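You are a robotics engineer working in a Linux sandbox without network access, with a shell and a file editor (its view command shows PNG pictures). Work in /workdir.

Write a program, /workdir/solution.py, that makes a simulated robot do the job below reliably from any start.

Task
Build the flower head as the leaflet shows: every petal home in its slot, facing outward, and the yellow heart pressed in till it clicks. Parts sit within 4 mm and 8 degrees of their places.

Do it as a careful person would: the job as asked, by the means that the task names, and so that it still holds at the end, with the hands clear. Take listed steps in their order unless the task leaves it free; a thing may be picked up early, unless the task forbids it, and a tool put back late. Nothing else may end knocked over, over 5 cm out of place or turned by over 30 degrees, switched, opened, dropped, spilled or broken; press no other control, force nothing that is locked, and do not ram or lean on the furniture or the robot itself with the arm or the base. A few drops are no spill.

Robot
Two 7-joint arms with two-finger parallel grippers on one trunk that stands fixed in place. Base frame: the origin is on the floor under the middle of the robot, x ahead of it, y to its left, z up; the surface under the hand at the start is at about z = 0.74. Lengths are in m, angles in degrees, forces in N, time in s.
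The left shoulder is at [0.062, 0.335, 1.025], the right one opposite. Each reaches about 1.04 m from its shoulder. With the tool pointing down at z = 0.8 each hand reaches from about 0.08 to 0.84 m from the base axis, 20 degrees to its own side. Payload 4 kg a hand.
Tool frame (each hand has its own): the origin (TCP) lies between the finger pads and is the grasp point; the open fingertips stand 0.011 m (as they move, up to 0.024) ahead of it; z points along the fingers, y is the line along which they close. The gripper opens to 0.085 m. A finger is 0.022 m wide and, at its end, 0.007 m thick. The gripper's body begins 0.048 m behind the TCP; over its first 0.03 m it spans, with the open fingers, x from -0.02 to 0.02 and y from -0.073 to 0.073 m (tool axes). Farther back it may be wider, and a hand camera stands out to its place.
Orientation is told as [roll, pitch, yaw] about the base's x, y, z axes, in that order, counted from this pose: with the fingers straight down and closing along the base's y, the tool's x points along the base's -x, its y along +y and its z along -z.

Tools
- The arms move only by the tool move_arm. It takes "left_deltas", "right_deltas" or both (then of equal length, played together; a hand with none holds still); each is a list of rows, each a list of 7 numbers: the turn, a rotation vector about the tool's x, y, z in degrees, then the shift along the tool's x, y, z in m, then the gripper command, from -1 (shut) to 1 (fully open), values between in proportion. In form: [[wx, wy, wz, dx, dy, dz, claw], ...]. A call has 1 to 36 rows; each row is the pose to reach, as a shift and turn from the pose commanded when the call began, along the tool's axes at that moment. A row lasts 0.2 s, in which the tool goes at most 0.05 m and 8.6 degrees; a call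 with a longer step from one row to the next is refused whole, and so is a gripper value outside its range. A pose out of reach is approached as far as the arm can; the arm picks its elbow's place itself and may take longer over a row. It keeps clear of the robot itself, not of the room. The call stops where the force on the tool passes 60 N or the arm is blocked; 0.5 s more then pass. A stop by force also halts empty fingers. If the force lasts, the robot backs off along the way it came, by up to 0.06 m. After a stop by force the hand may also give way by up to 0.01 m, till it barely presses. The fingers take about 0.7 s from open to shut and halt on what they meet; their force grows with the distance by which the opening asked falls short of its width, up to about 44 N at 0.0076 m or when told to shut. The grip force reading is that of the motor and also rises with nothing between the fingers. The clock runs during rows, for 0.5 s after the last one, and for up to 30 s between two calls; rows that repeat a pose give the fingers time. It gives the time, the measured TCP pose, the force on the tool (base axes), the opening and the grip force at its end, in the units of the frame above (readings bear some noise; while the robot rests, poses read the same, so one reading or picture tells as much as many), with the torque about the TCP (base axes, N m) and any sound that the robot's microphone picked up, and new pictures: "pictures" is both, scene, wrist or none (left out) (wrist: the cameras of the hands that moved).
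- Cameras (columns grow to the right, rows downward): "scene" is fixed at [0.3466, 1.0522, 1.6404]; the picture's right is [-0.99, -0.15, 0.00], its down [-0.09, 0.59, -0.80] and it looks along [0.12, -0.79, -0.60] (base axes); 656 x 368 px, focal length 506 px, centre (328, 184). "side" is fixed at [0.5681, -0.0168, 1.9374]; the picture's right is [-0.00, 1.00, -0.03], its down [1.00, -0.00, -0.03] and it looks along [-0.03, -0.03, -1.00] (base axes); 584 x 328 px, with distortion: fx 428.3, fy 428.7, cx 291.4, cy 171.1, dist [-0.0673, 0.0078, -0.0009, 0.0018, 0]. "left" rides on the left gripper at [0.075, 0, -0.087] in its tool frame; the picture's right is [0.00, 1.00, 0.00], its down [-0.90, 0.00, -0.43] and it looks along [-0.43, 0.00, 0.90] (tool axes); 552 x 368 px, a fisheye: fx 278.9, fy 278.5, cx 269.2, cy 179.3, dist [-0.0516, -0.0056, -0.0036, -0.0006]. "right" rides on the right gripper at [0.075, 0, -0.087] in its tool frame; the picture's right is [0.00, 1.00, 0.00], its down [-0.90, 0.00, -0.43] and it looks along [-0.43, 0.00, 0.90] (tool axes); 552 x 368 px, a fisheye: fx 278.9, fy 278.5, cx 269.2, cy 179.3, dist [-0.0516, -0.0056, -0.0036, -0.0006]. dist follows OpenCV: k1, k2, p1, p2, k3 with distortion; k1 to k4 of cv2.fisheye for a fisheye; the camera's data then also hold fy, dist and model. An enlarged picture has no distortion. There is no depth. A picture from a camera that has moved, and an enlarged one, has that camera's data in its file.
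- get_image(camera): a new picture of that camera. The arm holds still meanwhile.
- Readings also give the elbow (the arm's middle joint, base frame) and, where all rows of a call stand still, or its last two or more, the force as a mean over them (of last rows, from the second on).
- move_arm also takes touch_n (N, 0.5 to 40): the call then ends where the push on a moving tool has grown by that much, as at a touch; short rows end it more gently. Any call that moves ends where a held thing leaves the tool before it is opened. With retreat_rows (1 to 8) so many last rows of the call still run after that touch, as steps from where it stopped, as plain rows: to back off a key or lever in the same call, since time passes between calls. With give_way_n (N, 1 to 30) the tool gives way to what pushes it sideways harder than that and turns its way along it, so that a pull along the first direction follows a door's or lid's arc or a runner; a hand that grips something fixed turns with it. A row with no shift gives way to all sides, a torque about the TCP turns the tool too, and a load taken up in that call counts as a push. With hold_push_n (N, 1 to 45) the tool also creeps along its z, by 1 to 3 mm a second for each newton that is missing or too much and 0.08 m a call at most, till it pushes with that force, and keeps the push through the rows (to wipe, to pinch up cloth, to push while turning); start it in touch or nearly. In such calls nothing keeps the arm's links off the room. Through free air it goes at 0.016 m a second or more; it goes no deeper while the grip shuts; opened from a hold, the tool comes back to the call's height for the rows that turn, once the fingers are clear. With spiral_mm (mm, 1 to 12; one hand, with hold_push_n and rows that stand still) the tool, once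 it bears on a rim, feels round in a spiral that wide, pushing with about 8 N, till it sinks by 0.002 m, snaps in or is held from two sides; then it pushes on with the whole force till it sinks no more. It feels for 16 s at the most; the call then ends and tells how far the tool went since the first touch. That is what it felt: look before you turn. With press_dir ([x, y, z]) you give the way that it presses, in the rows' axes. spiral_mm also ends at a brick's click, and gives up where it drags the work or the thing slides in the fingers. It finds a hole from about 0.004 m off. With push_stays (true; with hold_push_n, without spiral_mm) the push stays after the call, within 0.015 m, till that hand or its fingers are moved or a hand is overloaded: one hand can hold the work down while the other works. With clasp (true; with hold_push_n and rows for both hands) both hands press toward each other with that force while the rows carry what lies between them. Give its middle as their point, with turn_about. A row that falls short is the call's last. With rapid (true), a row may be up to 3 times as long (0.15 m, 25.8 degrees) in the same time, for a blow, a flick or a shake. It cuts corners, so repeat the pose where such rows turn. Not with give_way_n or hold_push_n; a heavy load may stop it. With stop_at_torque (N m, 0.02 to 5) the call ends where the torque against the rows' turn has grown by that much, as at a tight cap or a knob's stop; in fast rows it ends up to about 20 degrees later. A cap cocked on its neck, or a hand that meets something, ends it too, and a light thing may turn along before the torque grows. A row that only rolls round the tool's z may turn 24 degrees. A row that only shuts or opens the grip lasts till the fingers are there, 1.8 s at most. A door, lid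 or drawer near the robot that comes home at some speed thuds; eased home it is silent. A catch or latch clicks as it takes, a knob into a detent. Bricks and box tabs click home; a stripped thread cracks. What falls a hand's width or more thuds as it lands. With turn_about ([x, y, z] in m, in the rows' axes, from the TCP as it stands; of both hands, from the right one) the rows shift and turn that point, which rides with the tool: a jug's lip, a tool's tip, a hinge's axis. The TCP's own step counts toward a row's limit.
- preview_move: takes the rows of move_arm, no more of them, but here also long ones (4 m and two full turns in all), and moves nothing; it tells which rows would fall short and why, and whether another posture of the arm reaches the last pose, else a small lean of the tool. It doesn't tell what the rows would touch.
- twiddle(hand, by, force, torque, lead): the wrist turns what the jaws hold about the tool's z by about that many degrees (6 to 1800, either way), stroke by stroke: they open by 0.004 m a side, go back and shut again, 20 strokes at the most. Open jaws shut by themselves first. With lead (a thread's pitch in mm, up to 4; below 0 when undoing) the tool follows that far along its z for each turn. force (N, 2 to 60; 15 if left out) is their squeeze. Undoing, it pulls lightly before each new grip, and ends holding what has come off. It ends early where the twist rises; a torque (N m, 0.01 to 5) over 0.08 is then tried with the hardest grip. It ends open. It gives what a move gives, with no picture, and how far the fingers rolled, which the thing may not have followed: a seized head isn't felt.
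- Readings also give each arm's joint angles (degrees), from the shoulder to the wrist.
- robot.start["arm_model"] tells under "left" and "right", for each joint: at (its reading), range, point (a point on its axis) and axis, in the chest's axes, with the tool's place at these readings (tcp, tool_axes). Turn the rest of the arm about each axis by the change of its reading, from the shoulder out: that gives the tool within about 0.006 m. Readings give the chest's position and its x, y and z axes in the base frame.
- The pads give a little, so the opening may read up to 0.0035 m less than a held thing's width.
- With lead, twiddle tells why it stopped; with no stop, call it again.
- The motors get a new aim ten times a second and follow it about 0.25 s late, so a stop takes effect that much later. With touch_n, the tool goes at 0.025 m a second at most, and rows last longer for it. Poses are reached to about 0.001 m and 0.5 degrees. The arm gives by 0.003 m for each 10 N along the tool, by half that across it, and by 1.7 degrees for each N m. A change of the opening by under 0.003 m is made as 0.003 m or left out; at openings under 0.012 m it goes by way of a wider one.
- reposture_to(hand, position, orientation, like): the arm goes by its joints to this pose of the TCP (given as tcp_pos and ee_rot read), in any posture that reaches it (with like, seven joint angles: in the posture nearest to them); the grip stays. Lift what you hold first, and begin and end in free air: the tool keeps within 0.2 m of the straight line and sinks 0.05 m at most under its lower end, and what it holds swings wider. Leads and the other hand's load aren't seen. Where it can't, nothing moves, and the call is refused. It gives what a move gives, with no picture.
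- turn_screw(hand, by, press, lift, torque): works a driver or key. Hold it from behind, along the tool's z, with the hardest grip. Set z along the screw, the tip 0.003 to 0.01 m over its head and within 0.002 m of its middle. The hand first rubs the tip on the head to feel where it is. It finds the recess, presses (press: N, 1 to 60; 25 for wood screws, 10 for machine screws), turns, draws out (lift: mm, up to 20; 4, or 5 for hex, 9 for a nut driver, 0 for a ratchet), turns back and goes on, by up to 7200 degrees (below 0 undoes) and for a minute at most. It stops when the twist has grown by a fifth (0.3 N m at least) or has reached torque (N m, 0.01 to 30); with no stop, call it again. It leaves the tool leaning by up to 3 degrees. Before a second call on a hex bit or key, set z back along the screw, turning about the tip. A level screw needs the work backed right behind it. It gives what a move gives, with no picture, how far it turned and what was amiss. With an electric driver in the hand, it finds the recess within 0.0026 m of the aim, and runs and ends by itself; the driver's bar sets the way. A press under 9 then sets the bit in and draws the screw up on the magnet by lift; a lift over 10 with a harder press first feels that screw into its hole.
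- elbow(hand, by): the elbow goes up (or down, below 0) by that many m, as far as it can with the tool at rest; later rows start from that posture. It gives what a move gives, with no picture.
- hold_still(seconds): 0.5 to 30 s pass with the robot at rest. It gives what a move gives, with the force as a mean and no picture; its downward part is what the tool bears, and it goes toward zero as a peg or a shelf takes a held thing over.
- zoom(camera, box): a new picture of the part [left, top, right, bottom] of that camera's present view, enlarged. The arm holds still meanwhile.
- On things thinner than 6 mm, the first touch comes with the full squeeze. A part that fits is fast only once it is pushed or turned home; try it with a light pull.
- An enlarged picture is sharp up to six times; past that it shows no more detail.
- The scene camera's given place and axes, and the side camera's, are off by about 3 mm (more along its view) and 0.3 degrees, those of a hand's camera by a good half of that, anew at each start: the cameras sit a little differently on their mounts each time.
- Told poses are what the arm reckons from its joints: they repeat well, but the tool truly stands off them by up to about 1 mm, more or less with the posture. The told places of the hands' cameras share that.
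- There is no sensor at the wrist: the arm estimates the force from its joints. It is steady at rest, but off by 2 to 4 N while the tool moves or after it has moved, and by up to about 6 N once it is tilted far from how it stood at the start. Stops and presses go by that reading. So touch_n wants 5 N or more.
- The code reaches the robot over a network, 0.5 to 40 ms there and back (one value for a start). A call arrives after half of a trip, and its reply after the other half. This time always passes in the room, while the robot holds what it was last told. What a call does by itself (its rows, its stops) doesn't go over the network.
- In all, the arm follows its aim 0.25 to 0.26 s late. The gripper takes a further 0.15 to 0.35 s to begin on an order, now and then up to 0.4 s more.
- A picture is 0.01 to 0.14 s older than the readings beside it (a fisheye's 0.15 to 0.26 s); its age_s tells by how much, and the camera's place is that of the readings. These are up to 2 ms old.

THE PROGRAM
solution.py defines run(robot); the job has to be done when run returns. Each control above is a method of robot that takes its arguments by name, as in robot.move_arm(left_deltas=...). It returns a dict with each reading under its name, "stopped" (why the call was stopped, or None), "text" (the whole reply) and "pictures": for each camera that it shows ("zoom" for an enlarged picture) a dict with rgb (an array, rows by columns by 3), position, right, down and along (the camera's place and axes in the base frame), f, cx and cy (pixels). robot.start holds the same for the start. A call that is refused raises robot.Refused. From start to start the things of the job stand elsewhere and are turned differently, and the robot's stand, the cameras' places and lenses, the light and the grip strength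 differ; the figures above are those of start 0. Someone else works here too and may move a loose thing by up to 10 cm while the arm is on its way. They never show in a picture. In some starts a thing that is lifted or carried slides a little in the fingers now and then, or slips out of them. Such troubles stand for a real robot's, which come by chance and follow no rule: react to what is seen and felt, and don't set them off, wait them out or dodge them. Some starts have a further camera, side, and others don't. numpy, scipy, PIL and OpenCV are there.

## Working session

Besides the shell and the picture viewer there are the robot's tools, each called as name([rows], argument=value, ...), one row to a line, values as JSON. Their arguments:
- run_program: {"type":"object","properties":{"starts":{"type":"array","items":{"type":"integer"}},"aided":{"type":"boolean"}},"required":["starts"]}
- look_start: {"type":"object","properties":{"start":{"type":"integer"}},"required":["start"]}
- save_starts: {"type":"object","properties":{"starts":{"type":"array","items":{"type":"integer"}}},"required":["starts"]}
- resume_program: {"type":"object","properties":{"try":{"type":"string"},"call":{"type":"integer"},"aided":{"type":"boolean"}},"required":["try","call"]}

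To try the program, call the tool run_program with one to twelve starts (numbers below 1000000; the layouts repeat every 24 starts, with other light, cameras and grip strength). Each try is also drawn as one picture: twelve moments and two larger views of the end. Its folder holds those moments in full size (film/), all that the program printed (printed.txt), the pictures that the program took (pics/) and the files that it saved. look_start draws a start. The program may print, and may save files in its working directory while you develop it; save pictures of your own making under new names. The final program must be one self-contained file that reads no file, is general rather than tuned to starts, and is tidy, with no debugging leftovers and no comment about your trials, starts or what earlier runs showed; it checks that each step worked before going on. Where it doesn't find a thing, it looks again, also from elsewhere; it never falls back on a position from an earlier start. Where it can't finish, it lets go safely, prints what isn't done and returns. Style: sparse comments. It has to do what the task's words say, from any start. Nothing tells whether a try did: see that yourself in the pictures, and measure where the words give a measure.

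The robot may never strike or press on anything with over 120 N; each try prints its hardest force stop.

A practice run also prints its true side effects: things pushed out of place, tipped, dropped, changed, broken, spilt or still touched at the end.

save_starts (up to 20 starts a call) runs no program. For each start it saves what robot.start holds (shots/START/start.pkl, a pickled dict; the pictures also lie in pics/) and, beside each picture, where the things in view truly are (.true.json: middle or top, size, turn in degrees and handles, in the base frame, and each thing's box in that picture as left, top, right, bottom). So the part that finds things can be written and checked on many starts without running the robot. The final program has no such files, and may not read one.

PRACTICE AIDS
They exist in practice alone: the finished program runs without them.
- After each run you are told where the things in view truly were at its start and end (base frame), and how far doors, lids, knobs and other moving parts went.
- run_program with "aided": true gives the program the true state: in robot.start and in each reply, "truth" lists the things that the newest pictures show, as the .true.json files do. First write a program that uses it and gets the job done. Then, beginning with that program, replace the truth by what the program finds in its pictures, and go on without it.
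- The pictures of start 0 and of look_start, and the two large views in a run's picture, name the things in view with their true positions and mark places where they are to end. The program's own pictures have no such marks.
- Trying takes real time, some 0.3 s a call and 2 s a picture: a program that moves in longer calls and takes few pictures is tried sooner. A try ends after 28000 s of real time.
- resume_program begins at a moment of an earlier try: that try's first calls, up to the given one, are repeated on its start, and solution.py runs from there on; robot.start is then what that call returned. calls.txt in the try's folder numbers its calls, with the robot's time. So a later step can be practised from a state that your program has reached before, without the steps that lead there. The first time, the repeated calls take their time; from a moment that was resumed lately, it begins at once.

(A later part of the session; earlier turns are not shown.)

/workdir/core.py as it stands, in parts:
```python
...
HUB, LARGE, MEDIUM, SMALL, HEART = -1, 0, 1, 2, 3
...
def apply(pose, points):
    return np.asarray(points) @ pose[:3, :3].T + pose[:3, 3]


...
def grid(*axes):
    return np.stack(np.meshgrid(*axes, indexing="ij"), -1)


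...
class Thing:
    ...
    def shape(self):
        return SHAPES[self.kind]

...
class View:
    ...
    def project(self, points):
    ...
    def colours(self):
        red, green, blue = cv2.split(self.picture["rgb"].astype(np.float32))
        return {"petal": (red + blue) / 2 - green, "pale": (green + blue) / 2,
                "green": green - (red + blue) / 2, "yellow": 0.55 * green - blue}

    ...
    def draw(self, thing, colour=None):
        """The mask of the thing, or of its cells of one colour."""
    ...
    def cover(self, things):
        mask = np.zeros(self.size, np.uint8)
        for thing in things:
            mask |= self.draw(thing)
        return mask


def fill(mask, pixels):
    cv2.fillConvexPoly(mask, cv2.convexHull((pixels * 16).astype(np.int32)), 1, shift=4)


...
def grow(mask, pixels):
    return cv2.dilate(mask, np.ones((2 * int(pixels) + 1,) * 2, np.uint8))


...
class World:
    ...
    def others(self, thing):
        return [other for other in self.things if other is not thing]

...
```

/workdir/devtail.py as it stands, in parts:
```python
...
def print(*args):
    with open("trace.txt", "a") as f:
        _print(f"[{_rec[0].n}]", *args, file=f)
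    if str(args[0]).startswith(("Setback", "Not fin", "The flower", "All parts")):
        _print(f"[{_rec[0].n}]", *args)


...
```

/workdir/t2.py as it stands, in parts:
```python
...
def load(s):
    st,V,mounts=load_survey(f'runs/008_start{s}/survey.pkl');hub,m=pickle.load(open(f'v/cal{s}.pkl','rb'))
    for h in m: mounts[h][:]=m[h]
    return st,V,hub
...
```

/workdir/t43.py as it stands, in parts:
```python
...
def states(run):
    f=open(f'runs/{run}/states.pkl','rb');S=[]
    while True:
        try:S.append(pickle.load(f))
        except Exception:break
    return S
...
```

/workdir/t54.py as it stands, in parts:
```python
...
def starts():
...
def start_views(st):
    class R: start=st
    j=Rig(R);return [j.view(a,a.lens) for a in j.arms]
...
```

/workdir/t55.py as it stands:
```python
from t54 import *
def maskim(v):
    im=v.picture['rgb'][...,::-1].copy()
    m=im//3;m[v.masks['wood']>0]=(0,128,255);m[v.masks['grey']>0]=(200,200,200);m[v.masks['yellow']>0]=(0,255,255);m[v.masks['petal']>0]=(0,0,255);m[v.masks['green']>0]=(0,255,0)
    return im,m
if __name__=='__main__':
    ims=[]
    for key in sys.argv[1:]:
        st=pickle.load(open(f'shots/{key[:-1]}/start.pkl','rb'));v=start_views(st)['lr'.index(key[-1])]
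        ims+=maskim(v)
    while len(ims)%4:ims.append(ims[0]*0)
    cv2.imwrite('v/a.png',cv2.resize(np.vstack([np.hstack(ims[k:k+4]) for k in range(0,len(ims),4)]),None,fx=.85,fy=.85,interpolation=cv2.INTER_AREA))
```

View /workdir/v/a.png

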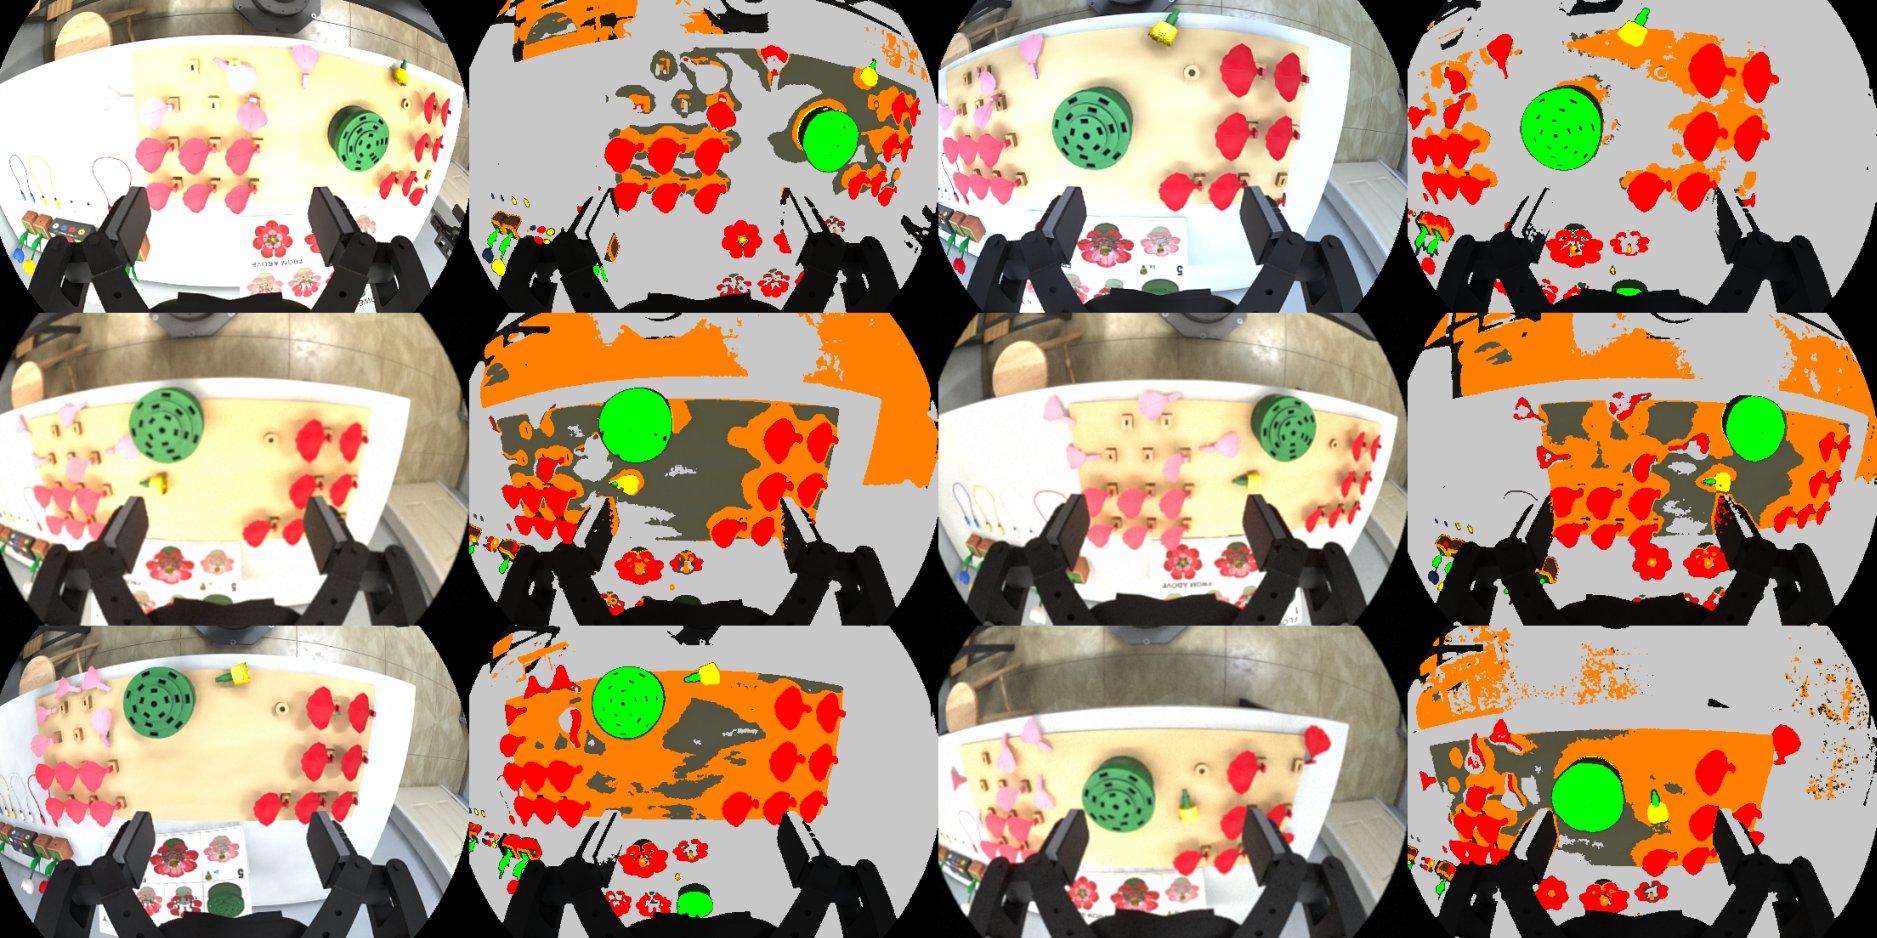

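```bash
cd /workdir; cat > t56.py <<'E'
from t54 import *
W={}
for f in sorted(glob.glob('runs/0[234]*_start*/states.pkl')):
    run=f.split('/')[1];n=int(run.split('start')[1])
    if run=='047_start61':continue
    try:
        S=states(run);w=pickle.loads(S[1][1])['world']
        if S[0][0]==0 and len(w.loose)>=19 and not w.seated:W[n%24]=w
    except Exception as e: pass
print(sorted(W))
D={}
for n,st in starts():
    if n%24 not in W:continue
    w=W[n%24]
    for h,v in zip('lr',start_views(st)):
        rgb=cv2.GaussianBlur(v.picture['rgb'].astype(np.float32),(0,0),0.7)
        lab={}
        er=lambda m,k:cv2.erode(m,np.ones((2*k+1,)*2,np.uint8))
        for k,name in enumerate(('large','medium','small')):
            lab[name]=er(v.cover([t for t in w.loose if t.kind==k]),2)&(1-grow(v.cover([t for t in w.things if t.kind!=k]),1))
        ht=[t for t in w.loose if t.kind==HEART]
        lab['yellow']=er(v.draw(ht[0],'yellow'),2)&(1-grow(v.cover(w.others(ht[0])),1)) if ht else lab['small']*0
        lab['green']=er(v.draw(w.hub),3)&(1-grow(v.cover(w.loose),1))
        def poly(P):
            m=np.zeros(v.size,np.uint8);px=v.project(P)
            for i,j in product(range(P.shape[0]-1),range(P.shape[1]-1)):fill(m,px[i:i+2,j:j+2].reshape(4,2))
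            return m
        bd=lambda x0,x1,y0,y1,z:poly(apply(w.board,grid(np.linspace(x0,x1,9),np.linspace(y0,y1,15),[z])[:,:,0]))
        free=1-grow(v.cover(w.things),4)
        lab['wood']=bd(-.172,.172,-.432,.432,0)&free
        lab['table']=(bd(-.18,.17,.46,.50,-.009)|bd(-.18,-.05,-.55,-.46,-.009))&free
        D[n,h]={k:rgb[(m&v.clear)>0][::max(1,int(m.sum())//1500)] for k,m in lab.items()}
pickle.dump(D,open('v/colours.pkl','wb'));pickle.dump(W,open('v/worlds.pkl','wb'));print(len(D))
E
python t56.py; cat > t57.py <<'E'
import pickle,numpy as np
import matplotlib;matplotlib.use('Agg');import matplotlib.pyplot as plt
E
python t57.py
```

```text
[0, 1, 2, 3, 4, 5, 6, 7, 8, 9, 10, 11, 12, 13, 14, 15, 16, 17, 18, 19, 20, 21, 22, 23]
376Traceback (most recent call last):
  File "/workdir/t57.py", line 2, in <module>
    import matplotlib;matplotlib.use('Agg');import matplotlib.pyplot as plt
    ^^^^^^^^^^^^^^^^^
ModuleNotFoundError: No module named 'matplotlib'
```

```bash
cd /workdir; cat > t57.py <<'E'
import pickle,numpy as np,cv2
np.set_printoptions(precision=3,suppress=True,linewidth=170)
D=pickle.load(open('v/colours.pkl','rb'))
COL={'large':(0,0,255),'medium':(150,0,150),'small':(255,0,255),'yellow':(0,200,200),'green':(0,160,0),'wood':(0,128,255),'table':(90,90,90)}
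def wc(c):
    c=c+8;return np.log(c[:,0]/c[:,1]),np.log(c[:,2]/c[:,1])
for k in COL:
    for clip in (0,1):
        M=[]
        for key,d in D.items():
            c=d[k];c=c[(c[:,0]>=246)==clip]
            if len(c)>15:M.append(np.median(wc(c),1))
        if M:print(k,clip,len(M),'warm',np.percentile(np.array(M)[:,0],[0,2,50,98,100]),'cool',np.percentile(np.array(M)[:,1],[0,2,50,98,100]))
ims=[]
for clip in (0,1):
    im=np.full((900,900,3),255,np.uint8)
    for t in np.arange(-.2,.7,.1):cv2.line(im,(int((t+.2)*1000),0),(int((t+.2)*1000),900),(220,220,220));cv2.putText(im,f'{t:.1f}',(int((t+.2)*1000),890),0,.4,(0,0,0))
    for t in np.arange(-.6,.3,.1):cv2.line(im,(0,int((.3-t)*1000)),(900,int((.3-t)*1000)),(220,220,220));cv2.putText(im,f'{t:.1f}',(0,int((.3-t)*1000)),0,.4,(0,0,0))
    rng=np.random.default_rng(0)
    for key,d in D.items():
        for k in ('wood','table','small','medium'):
            c=d[k]
            if not len(c):continue
            c=c[rng.integers(len(c),size=50)];c=c[(c[:,0]>=246)==clip]
            w,b=wc(c);x=((w+.2)*1000).astype(int);y=((.3-b)*1000).astype(int);ok=(x>=0)&(x<899)&(y>=0)&(y<899)
            for dx,dy in ((0,0),(1,0),(0,1),(1,1)):im[y[ok]+dy,x[ok]+dx]=COL[k]
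    ims.append(im)
cv2.imwrite('v/a.png',np.hstack(ims))
E
python t57.py
```

```text
large 0 376 warm [1.029 1.327 1.673 1.852 1.882] cool [-0.045  0.01   0.213  0.336  0.387]
large 1 64 warm [0.05  0.174 1.651 1.811 1.833] cool [-0.173 -0.027  0.221  0.329  0.377]
medium 0 375 warm [0.49  0.705 1.223 1.406 1.496] cool [-0.006  0.02   0.184  0.296  0.373]
medium 1 225 warm [0.595 0.71  1.139 1.363 1.405] cool [0.068 0.1   0.191 0.277 0.302]
small 0 366 warm [0.205 0.293 0.507 0.598 0.632] cool [-0.101  0.012  0.108  0.179  0.254]
small 1 231 warm [0.051 0.178 0.426 0.557 0.582] cool [0.019 0.041 0.103 0.17  0.206]
yellow 0 352 warm [-0.103  0.031  0.163  0.268  0.311] cool [-2.931 -2.745 -1.943 -0.842 -0.525]
yellow 1 183 warm [-0.003  0.001  0.064  0.164  0.184] cool [-3.167 -3.096 -1.375 -0.563 -0.444]
green 0 376 warm [-0.875 -0.695 -0.577 -0.474 -0.438] cool [-0.642 -0.578 -0.494 -0.396 -0.342]
wood 0 376 warm [-0.099  0.108  0.192  0.278  0.311] cool [-0.427 -0.398 -0.318 -0.24  -0.192]
wood 1 151 warm [0.    0.001 0.148 0.221 0.236] cool [-0.396 -0.364 -0.295 -0.211 -0.165]
table 0 360 warm [-0.272 -0.047  0.018  0.082  0.127] cool [-0.364 -0.091 -0.025  0.034  0.107]
table 1 81 warm [-0.031 -0.02   0.003  0.067  0.081] cool [-0.089 -0.074 -0.021  0.003  0.007]
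```

View /workdir/v/a.png

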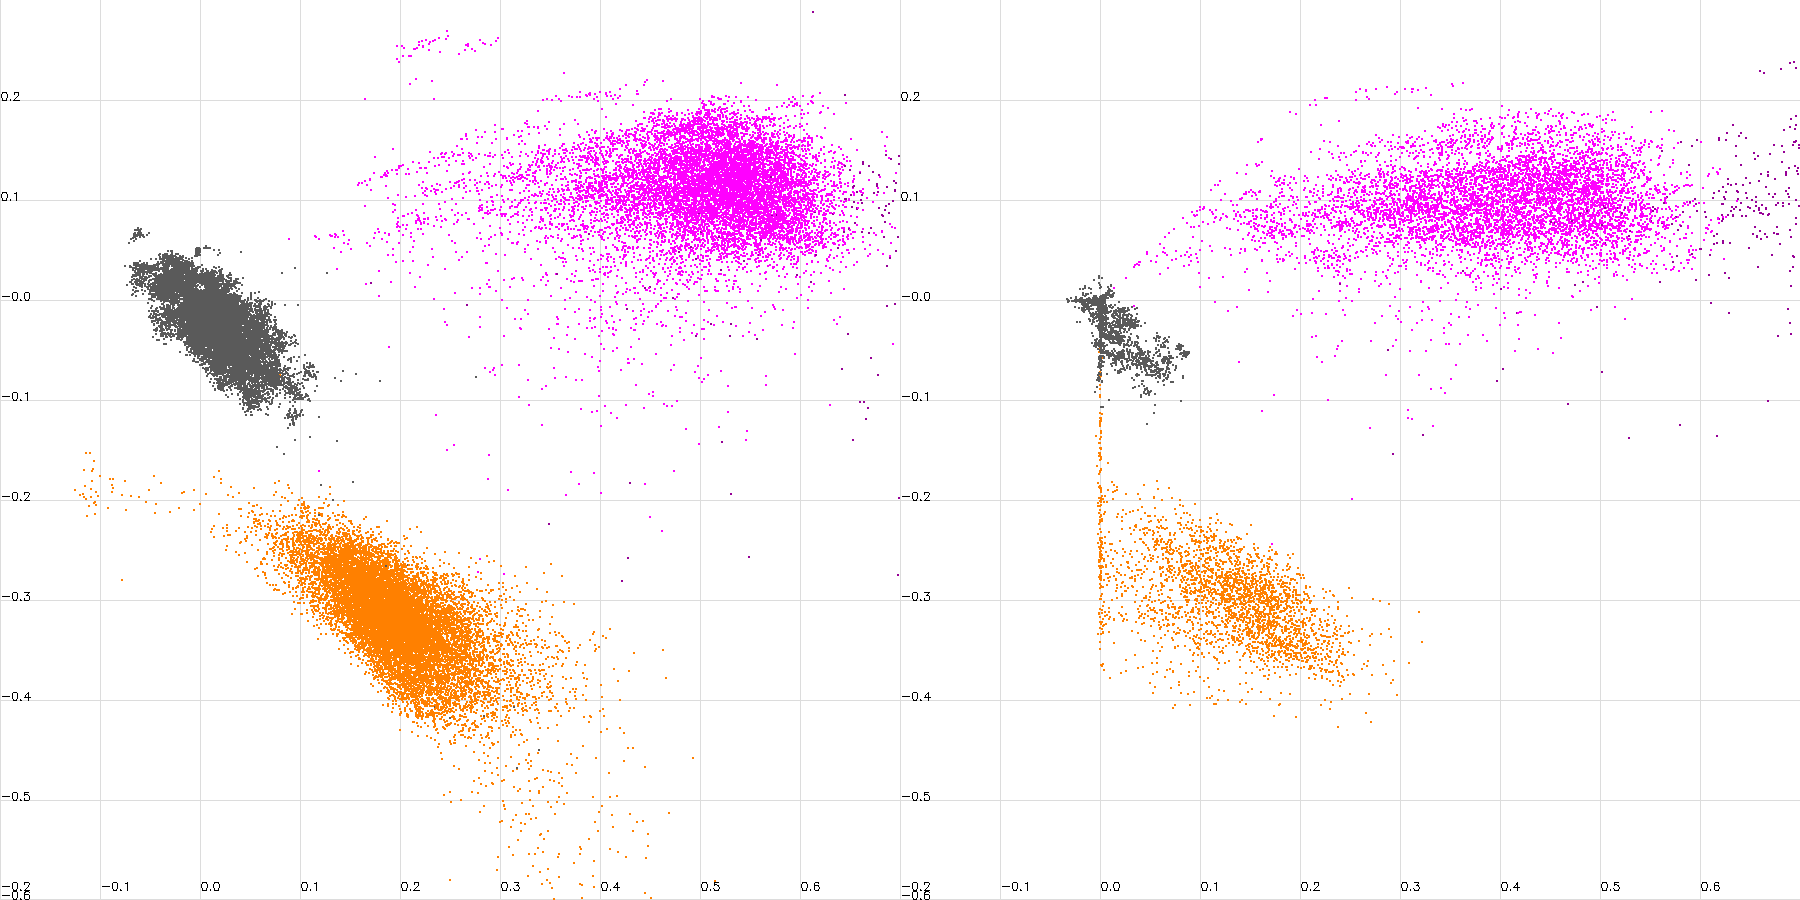

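```bash
cd /workdir; cat > t58.py <<'E'
import pickle,numpy as np,cv2
np.set_printoptions(precision=3,suppress=True,linewidth=170)
D=pickle.load(open('v/colours.pkl','rb'))
for k in ('large','medium','small'):
    for lo,hi in ((0,200),(200,240),(240,252),(252,256)):
        M=[];A=[]
        for key,d in D.items():
            c=d[k];c=c[(c[:,0]>=lo)&(c[:,0]<hi)]
            if len(c)>15:r=(c[:,1]+c[:,2])/(2*c[:,0]+1);M.append(np.median(r));A.append(r)
        if M:print(k,lo,len(M),'medians',np.percentile(M,[0,2,10,50,90,98,100]),'pixels',np.percentile(np.concatenate(A),[2,10,50,90,98]))
print()
rows=[]
for key,d in D.items():
    r=[np.median((d[k][:,1]+d[k][:,2])/(2*d[k][:,0]+1)) if len(d[k])>15 else np.nan for k in ('large','medium','small')]
    rows.append((key,np.array(r),np.median(d['wood'],0),np.median(d['medium'],0),np.median(d['green'],0)))
for r in sorted(rows,key=lambda r:-np.nan_to_num(r[1][1]))[:25]:print(*r)
for r in sorted(rows,key=lambda r:np.nan_to_num(r[1][2],nan=1))[:5]:print(*r)
E
python t58.py; grep -n "shades\|paleness\|PALENESS" src/*.py
```

```text
large 0 346 medians [0.131 0.138 0.152 0.183 0.241 0.273 0.452] pixels [0.111 0.131 0.167 0.226 0.343]
large 200 283 medians [0.14  0.148 0.156 0.177 0.22  0.269 0.853] pixels [0.124 0.142 0.174 0.217 0.288]
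large 240 86 medians [0.151 0.154 0.159 0.189 0.22  0.454 0.914] pixels [0.131 0.148 0.183 0.226 0.281]
large 252 46 medians [0.156 0.157 0.171 0.194 0.239 0.625 0.916] pixels [0.14  0.158 0.194 0.24  0.276]
medium 0 199 medians [0.075 0.183 0.225 0.264 0.342 0.405 0.598] pixels [0.183 0.227 0.267 0.412 0.5  ]
medium 200 347 medians [0.223 0.241 0.255 0.295 0.39  0.478 0.598] pixels [0.235 0.251 0.285 0.372 0.466]
medium 240 267 medians [0.241 0.252 0.265 0.324 0.413 0.512 0.603] pixels [0.246 0.262 0.319 0.414 0.496]
medium 252 184 medians [0.246 0.266 0.28  0.335 0.422 0.51  0.564] pixels [0.262 0.286 0.345 0.437 0.532]
small 0 216 medians [0.479 0.516 0.545 0.588 0.654 0.696 0.901] pixels [0.518 0.543 0.599 0.677 0.884]
small 200 350 medians [0.518 0.545 0.571 0.618 0.686 0.771 0.865] pixels [0.542 0.569 0.619 0.702 0.793]
small 240 264 medians [0.55  0.568 0.592 0.648 0.739 0.827 0.848] pixels [0.565 0.592 0.651 0.739 0.822]
small 252 192 medians [0.571 0.601 0.624 0.688 0.791 0.869 0.973] pixels [0.587 0.626 0.706 0.823 0.902]

(58, 'l') [0.189 0.567 0.866] [254.701 233.526 177.096] [254.485 136.611 152.165] [ 85.573 140.874  83.921]
(1076, 'l') [0.197 0.539 0.911] [254.472 253.838 188.755] [254.024 131.263 142.795] [111.606 185.632 111.264]
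(1013, 'r') [0.253 0.529 0.968] [254.821 254.732 209.884] [254.542 122.355 146.787] [ 95.796 170.485 103.986]
(75, 'l') [0.211 0.514 0.801] [254.26  228.628 168.616] [252.065 123.345 135.06 ] [ 88.95  152.229  91.267]
(1037, 'l') [0.223 0.513 0.839] [254.391 248.084 203.759] [254.419 113.316 147.524] [ 93.069 186.208 127.965]
(1059, 'l') [0.201 0.508 0.88 ] [253.823 234.801 176.146] [253.811 118.714 138.411] [ 89.834 164.516 103.229]
(1080, 'l') [0.199 0.502 0.865] [254.481 240.85  179.443] [254.294 118.809 136.125] [ 85.306 157.29   94.433]
(1107, 'r') [0.252 0.5   0.822] [254.472 236.701 170.502] [254.008 122.719 131.456] [ 81.161 131.136  70.398]
(1076, 'r') [0.214 0.499 0.867] [254.283 241.312 178.555] [254.089 119.324 134.442] [ 88.966 157.19   94.274]
(1107, 'l') [0.224 0.49  0.811] [239.025 218.895 161.827] [239.477 110.838 123.885] [ 81.914 148.07   86.874]
(1012, 'l') [0.199 0.478 0.826] [227.109 209.445 157.478] [228.505 102.361 116.121] [ 80.714 146.951  88.899]
(44, 'l') [0.18  0.478 0.772] [230.189 204.489 156.267] [233.083 102.404 120.409] [ 83.347 141.194  93.678]
(1059, 'r') [0.2   0.461 0.817] [194.514 176.729 135.069] [196.63   83.15   98.998] [47.017 97.579 55.059]
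(59, 'l') [0.182 0.454 0.767] [232.51  200.202 147.933] [241.18  102.439 117.018] [ 85.353 147.185  91.006]
(1112, 'r') [0.221 0.436 0.747] [254.591 235.74  168.555] [254.378 101.064 120.472] [ 87.565 155.373  93.232]
(61, 'l') [0.239 0.436 0.861] [254.209 253.904 193.77 ] [253.803 100.593 120.802] [114.377 199.814 122.857]
(1035, 'l') [0.173 0.433 0.702] [249.12  207.333 144.157] [253.632 102.888 117.454] [ 65.937 111.456  64.076]
(44, 'r') [0.195 0.433 0.738] [243.39  209.537 156.624] [251.596 100.184 118.311] [ 72.699 130.91   82.263]
(1007, 'l') [0.205 0.433 0.865] [224.256 205.66  160.172] [232.045  90.053 111.204] [ 74.052 146.06   92.159]
(1045, 'l') [0.178 0.433 0.738] [252.029 214.175 154.793] [254.34  103.446 116.281] [ 74.945 134.708  75.821]
(1042, 'l') [0.188 0.43  0.794] [253.388 221.94  166.368] [253.823  99.711 118.649] [ 71.701 129.822  78.004]
(30, 'l') [0.192 0.43  0.776] [250.694 225.817 167.405] [249.517 100.015 114.671] [ 89.261 158.768  96.135]
(1079, 'l') [0.189 0.427 0.819] [250.619 222.655 165.31 ] [253.385 100.114 115.78 ] [ 79.126 147.417  87.747]
(1026, 'l') [0.173 0.423 0.811] [253.722 218.593 154.401] [254.205  99.982 115.14 ] [ 94.6   164.522  98.076]
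(1054, 'l') [0.207 0.422 0.804] [254.556 238.106 185.862] [254.429  94.425 119.994] [ 76.721 156.989  99.065]
(49, 'r') [0.185 0.245 0.529] [181.425 143.754  93.082] [228.476  50.562  61.339] [40.867 70.496 36.373]
(1102, 'r') [0.18  0.248 0.539] [200.376 151.64   99.814] [242.954  54.981  65.759] [43.13  72.243 37.639]
(1019, 'r') [0.136 0.227 0.544] [165.933 123.854  82.859] [197.971  39.737  50.089] [40.569 68.978 38.782]
(1096, 'r') [0.165 0.241 0.546] [192.187 149.739  97.257] [247.254  54.058  65.54 ] [47.984 83.367 45.101]
(1066, 'l') [0.131 0.236 0.551] [190.624 142.286  93.449] [216.633  46.636  56.366] [43.945 81.688 38.395]
src/b_vision.py:3:PALENESS = (0.21, 0.45)  # between the shades of large, medium and small petals
src/b_vision.py:67:    def shades(self):
src/b_vision.py:70:        kinds = np.digitize((green + blue) / (2 * red), PALENESS) * self.masks["petal"]
src/c_world.py:113:def paleness(thing, views):
src/c_world.py:285:                hidden &= grow(view.cover(others), 1) | (view.shades != kinds[0])
src/c_world.py:348:                    pale = paleness(thing, views)
src/c_world.py:349:                    score *= 1 - 0.4 * ((pale > PALENESS[1]) != (thing.kind == SMALL))
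```

```bash
cd /workdir; cat > t59.py <<'E'
import pickle,numpy as np,cv2
np.set_printoptions(precision=3,suppress=True,linewidth=170)
D=pickle.load(open('v/colours.pkl','rb'))
def old(c):
    red,green,blue=(c+8).T;warm,cool=np.log(red/green),np.log(blue/green)
    return {"petal": (warm + 0.8 * cool > 0.22) & (warm > 0.15) & (red > 60),
                 "green": (warm < -0.3) & (cool < -0.15) & (green > 40),
                 "yellow": (cool + 1.5 * np.abs(warm) < -0.38) & (np.abs(warm) < 0.3)
                 | (cool < -1.5) & (np.abs(warm - 0.2) < 0.65),
                 "wood": (np.abs(warm - 0.22) < 0.17) & (np.abs(cool + 0.42) < 0.27) & (red > 90),
                 "grey": (np.abs(warm) < 0.16) & (np.abs(cool) < 0.2) & (green > 75)}
def new(c):
    red,green,blue=(c+8).T;warm,cool=np.log(red/green),np.log(blue/green)
    m=old(c);glare=np.maximum(red,green)>235
    m['petal']|=glare&(cool>0.02)&(warm+cool>0.07)
    m['wood']|=glare&(np.abs(warm)<0.15)&(np.abs(cool+0.25)<0.125)
    m['grey']&=~(m['wood']|m['petal'])
    return m
for f in (old,new):
    print(f.__name__)
    for k,want in (('large','petal'),('medium','petal'),('small','petal'),('yellow','yellow'),('green','green'),('wood','wood'),('table','grey'),('table','petal'),('table','wood'),('wood','petal'),('wood','yellow'),('wood','grey'),('yellow','wood')):
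        R=[(f(d[k])[want].mean(),key) for key,d in D.items() if len(d[k])>30];R.sort()
        good=want==k or (k,want) in (('large','petal'),('medium','petal'),('small','petal'),('table','grey'))
        print(' ',k,want,np.percentile([r[0] for r in R],[0,1,5,50,95,99,100]),[(round(a,2),b) for a,b in (R[:4] if good else R[-4:])])
E
python t59.py
```

```text
old
  large petal [0.837 0.955 0.994 1.    1.    1.    1.   ] [(np.float64(0.84), (1118, 'r')), (np.float64(0.93), (39, 'r')), (np.float64(0.95), (57, 'r')), (np.float64(0.95), (1089, 'r'))]
  medium petal [0.993 0.996 0.999 1.    1.    1.    1.   ] [(np.float64(0.99), (1031, 'r')), (np.float64(1.0), (1118, 'r')), (np.float64(1.0), (1001, 'l')), (np.float64(1.0), (17, 'l'))]
  small petal [0.326 0.657 0.959 1.    1.    1.    1.   ] [(np.float64(0.33), (1076, 'l')), (np.float64(0.33), (1013, 'r')), (np.float64(0.54), (1076, 'r')), (np.float64(0.64), (58, 'l'))]
  yellow yellow [0.503 0.753 0.899 0.989 1.    1.    1.   ] [(np.float64(0.5), (1000, 'l')), (np.float64(0.73), (1107, 'r')), (np.float64(0.73), (75, 'l')), (np.float64(0.74), (1020, 'r'))]
  green green [0.669 0.71  0.744 0.86  0.952 0.966 0.98 ] [(np.float64(0.67), (1114, 'r')), (np.float64(0.67), (58, 'r')), (np.float64(0.69), (74, 'r')), (np.float64(0.7), (1021, 'r'))]
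  wood wood [0.002 0.364 0.84  0.996 1.    1.    1.   ] [(np.float64(0.0), (1118, 'r')), (np.float64(0.1), (1013, 'r')), (np.float64(0.15), (61, 'l')), (np.float64(0.23), (1076, 'l'))]
  table grey [0.    0.986 0.997 1.    1.    1.    1.   ] [(np.float64(0.0), (1118, 'r')), (np.float64(0.92), (23, 'l')), (np.float64(0.98), (1061, 'r')), (np.float64(0.98), (75, 'l'))]
  table petal [0.    0.    0.    0.    0.    0.    0.011] [(np.float64(0.0), (1118, 'r')), (np.float64(0.0), (1119, 'l')), (np.float64(0.0), (1119, 'r')), (np.float64(0.01), (23, 'l'))]
  table wood [0.    0.    0.    0.    0.004 0.014 0.022] [(np.float64(0.01), (1013, 'r')), (np.float64(0.02), (1085, 'r')), (np.float64(0.02), (53, 'r')), (np.float64(0.02), (1061, 'r'))]
  wood petal [0.    0.    0.    0.    0.    0.    0.002] [(np.float64(0.0), (1119, 'r')), (np.float64(0.0), (1000, 'l')), (np.float64(0.0), (1031, 'r')), (np.float64(0.0), (1012, 'r'))]
  wood yellow [0.    0.    0.    0.    0.    0.    0.004] [(np.float64(0.0), (1118, 'l')), (np.float64(0.0), (1119, 'l')), (np.float64(0.0), (1119, 'r')), (np.float64(0.0), (1118, 'r'))]
  wood grey [0.    0.    0.    0.    0.009 0.168 0.724] [(np.float64(0.29), (61, 'l')), (np.float64(0.54), (1013, 'r')), (np.float64(0.69), (1118, 'r')), (np.float64(0.72), (1037, 'l'))]
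  yellow wood [0.    0.    0.    0.    0.064 0.11  0.49 ] [(np.float64(0.12), (1109, 'r')), (np.float64(0.12), (73, 'l')), (np.float64(0.14), (1109, 'l')), (np.float64(0.49), (1000, 'l'))]
new
  large petal [0.837 0.955 0.994 1.    1.    1.    1.   ] [(np.float64(0.84), (1118, 'r')), (np.float64(0.93), (39, 'r')), (np.float64(0.95), (57, 'r')), (np.float64(0.95), (1089, 'r'))]
  medium petal [0.993 0.996 0.999 1.    1.    1.    1.   ] [(np.float64(0.99), (1031, 'r')), (np.float64(1.0), (1118, 'r')), (np.float64(1.0), (1001, 'l')), (np.float64(1.0), (17, 'l'))]
  small petal [0.536 0.937 0.973 1.    1.    1.    1.   ] [(np.float64(0.54), (1013, 'r')), (np.float64(0.88), (1076, 'l')), (np.float64(0.91), (75, 'l')), (np.float64(0.93), (1013, 'l'))]
  yellow yellow [0.503 0.753 0.899 0.989 1.    1.    1.   ] [(np.float64(0.5), (1000, 'l')), (np.float64(0.73), (1107, 'r')), (np.float64(0.73), (75, 'l')), (np.float64(0.74), (1020, 'r'))]
  green green [0.669 0.71  0.744 0.86  0.952 0.966 0.98 ] [(np.float64(0.67), (1114, 'r')), (np.float64(0.67), (58, 'r')), (np.float64(0.69), (74, 'r')), (np.float64(0.7), (1021, 'r'))]
  wood wood [0.002 0.937 0.983 0.997 1.    1.    1.   ] [(np.float64(0.0), (1118, 'r')), (np.float64(0.76), (1013, 'r')), (np.float64(0.79), (1037, 'l')), (np.float64(0.9), (1059, 'r'))]
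  table grey [0.    0.982 0.995 1.    1.    1.    1.   ] [(np.float64(0.0), (1118, 'r')), (np.float64(0.92), (23, 'l')), (np.float64(0.98), (1061, 'r')), (np.float64(0.98), (1013, 'r'))]
  table petal [0.    0.    0.    0.    0.    0.    0.011] [(np.float64(0.0), (1118, 'r')), (np.float64(0.0), (1119, 'l')), (np.float64(0.0), (1119, 'r')), (np.float64(0.01), (23, 'l'))]
  table wood [0.    0.    0.    0.    0.004 0.015 0.022] [(np.float64(0.02), (1085, 'r')), (np.float64(0.02), (53, 'r')), (np.float64(0.02), (1013, 'r')), (np.float64(0.02), (1061, 'r'))]
  wood petal [0.    0.    0.    0.    0.    0.    0.002] [(np.float64(0.0), (1119, 'r')), (np.float64(0.0), (1000, 'l')), (np.float64(0.0), (1031, 'r')), (np.float64(0.0), (1012, 'r'))]
  wood yellow [0.    0.    0.    0.    0.    0.    0.004] [(np.float64(0.0), (1118, 'l')), (np.float64(0.0), (1119, 'l')), (np.float64(0.0), (1119, 'r')), (np.float64(0.0), (1118, 'r'))]
  wood grey [0.    0.    0.    0.    0.001 0.019 0.692] [(np.float64(0.02), (1059, 'r')), (np.float64(0.21), (1037, 'l')), (np.float64(0.24), (1013, 'r')), (np.float64(0.69), (1118, 'r'))]
  yellow wood [0.    0.    0.    0.    0.066 0.127 0.49 ] [(np.float64(0.14), (1109, 'l')), (np.float64(0.23), (75, 'l')), (np.float64(0.25), (1107, 'r')), (np.float64(0.49), (1000, 'l'))]
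```

```bash
cd /workdir; python t55.py 1118r 1118l 1000l 1107r; python - <<'E'
import pickle,numpy as np
D=pickle.load(open('/workdir/v/colours.pkl','rb'))
for key in ((1118,'r'),(1118,'l'),(1000,'l'),(1107,'r')):print(key,{k:np.median(c,0).round() for k,c in D[key].items() if len(c)})
c=D[1000,'l']['yellow'];print(np.percentile(c,[10,30,50,70,90],axis=0))
E
```

```text
(1118, 'r') {'large': array([122.,  35.,  44.], dtype=float32), 'medium': array([156.,  50.,  75.], dtype=float32), 'small': array([157., 124., 162.], dtype=float32), 'yellow': array([115., 128.,   4.], dtype=float32), 'green': array([26., 66., 43.], dtype=float32), 'wood': array([132., 146., 120.], dtype=float32), 'table': array([126., 168., 188.], dtype=float32)}
(1118, 'l') {'large': array([229.,  32.,  42.], dtype=float32), 'medium': array([254.,  72.,  86.], dtype=float32), 'small': array([254., 170., 182.], dtype=float32), 'yellow': array([246., 205.,   4.], dtype=float32), 'green': array([ 83., 145.,  85.], dtype=float32), 'wood': array([244., 196., 134.], dtype=float32), 'table': array([234., 229., 214.], dtype=float32)}
(1000, 'l') {'large': array([150.,  19.,  29.], dtype=float32), 'medium': array([215.,  56.,  72.], dtype=float32), 'small': array([196., 109., 127.], dtype=float32), 'yellow': array([111.,  89.,  40.], dtype=float32), 'green': array([57., 99., 64.], dtype=float32), 'wood': array([171., 138., 100.], dtype=float32), 'table': array([162., 159., 159.], dtype=float32)}
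(1107, 'r') {'large': array([252.,  61.,  66.], dtype=float32), 'medium': array([254., 123., 131.], dtype=float32), 'small': array([254., 205., 214.], dtype=float32), 'yellow': array([253., 248., 118.], dtype=float32), 'green': array([ 81., 131.,  70.], dtype=float32), 'wood': array([254., 237., 171.], dtype=float32), 'table': array([254., 241., 225.], dtype=float32)}
[[ 75.73183746  59.44301224   3.78499875]
 [102.16055603  81.26957092  19.79523888]
 [111.40499115  89.29864502  39.59672546]
 [116.18607178  92.51342316  52.77206421]
 [120.67255096  96.39729309  64.74452209]]
```

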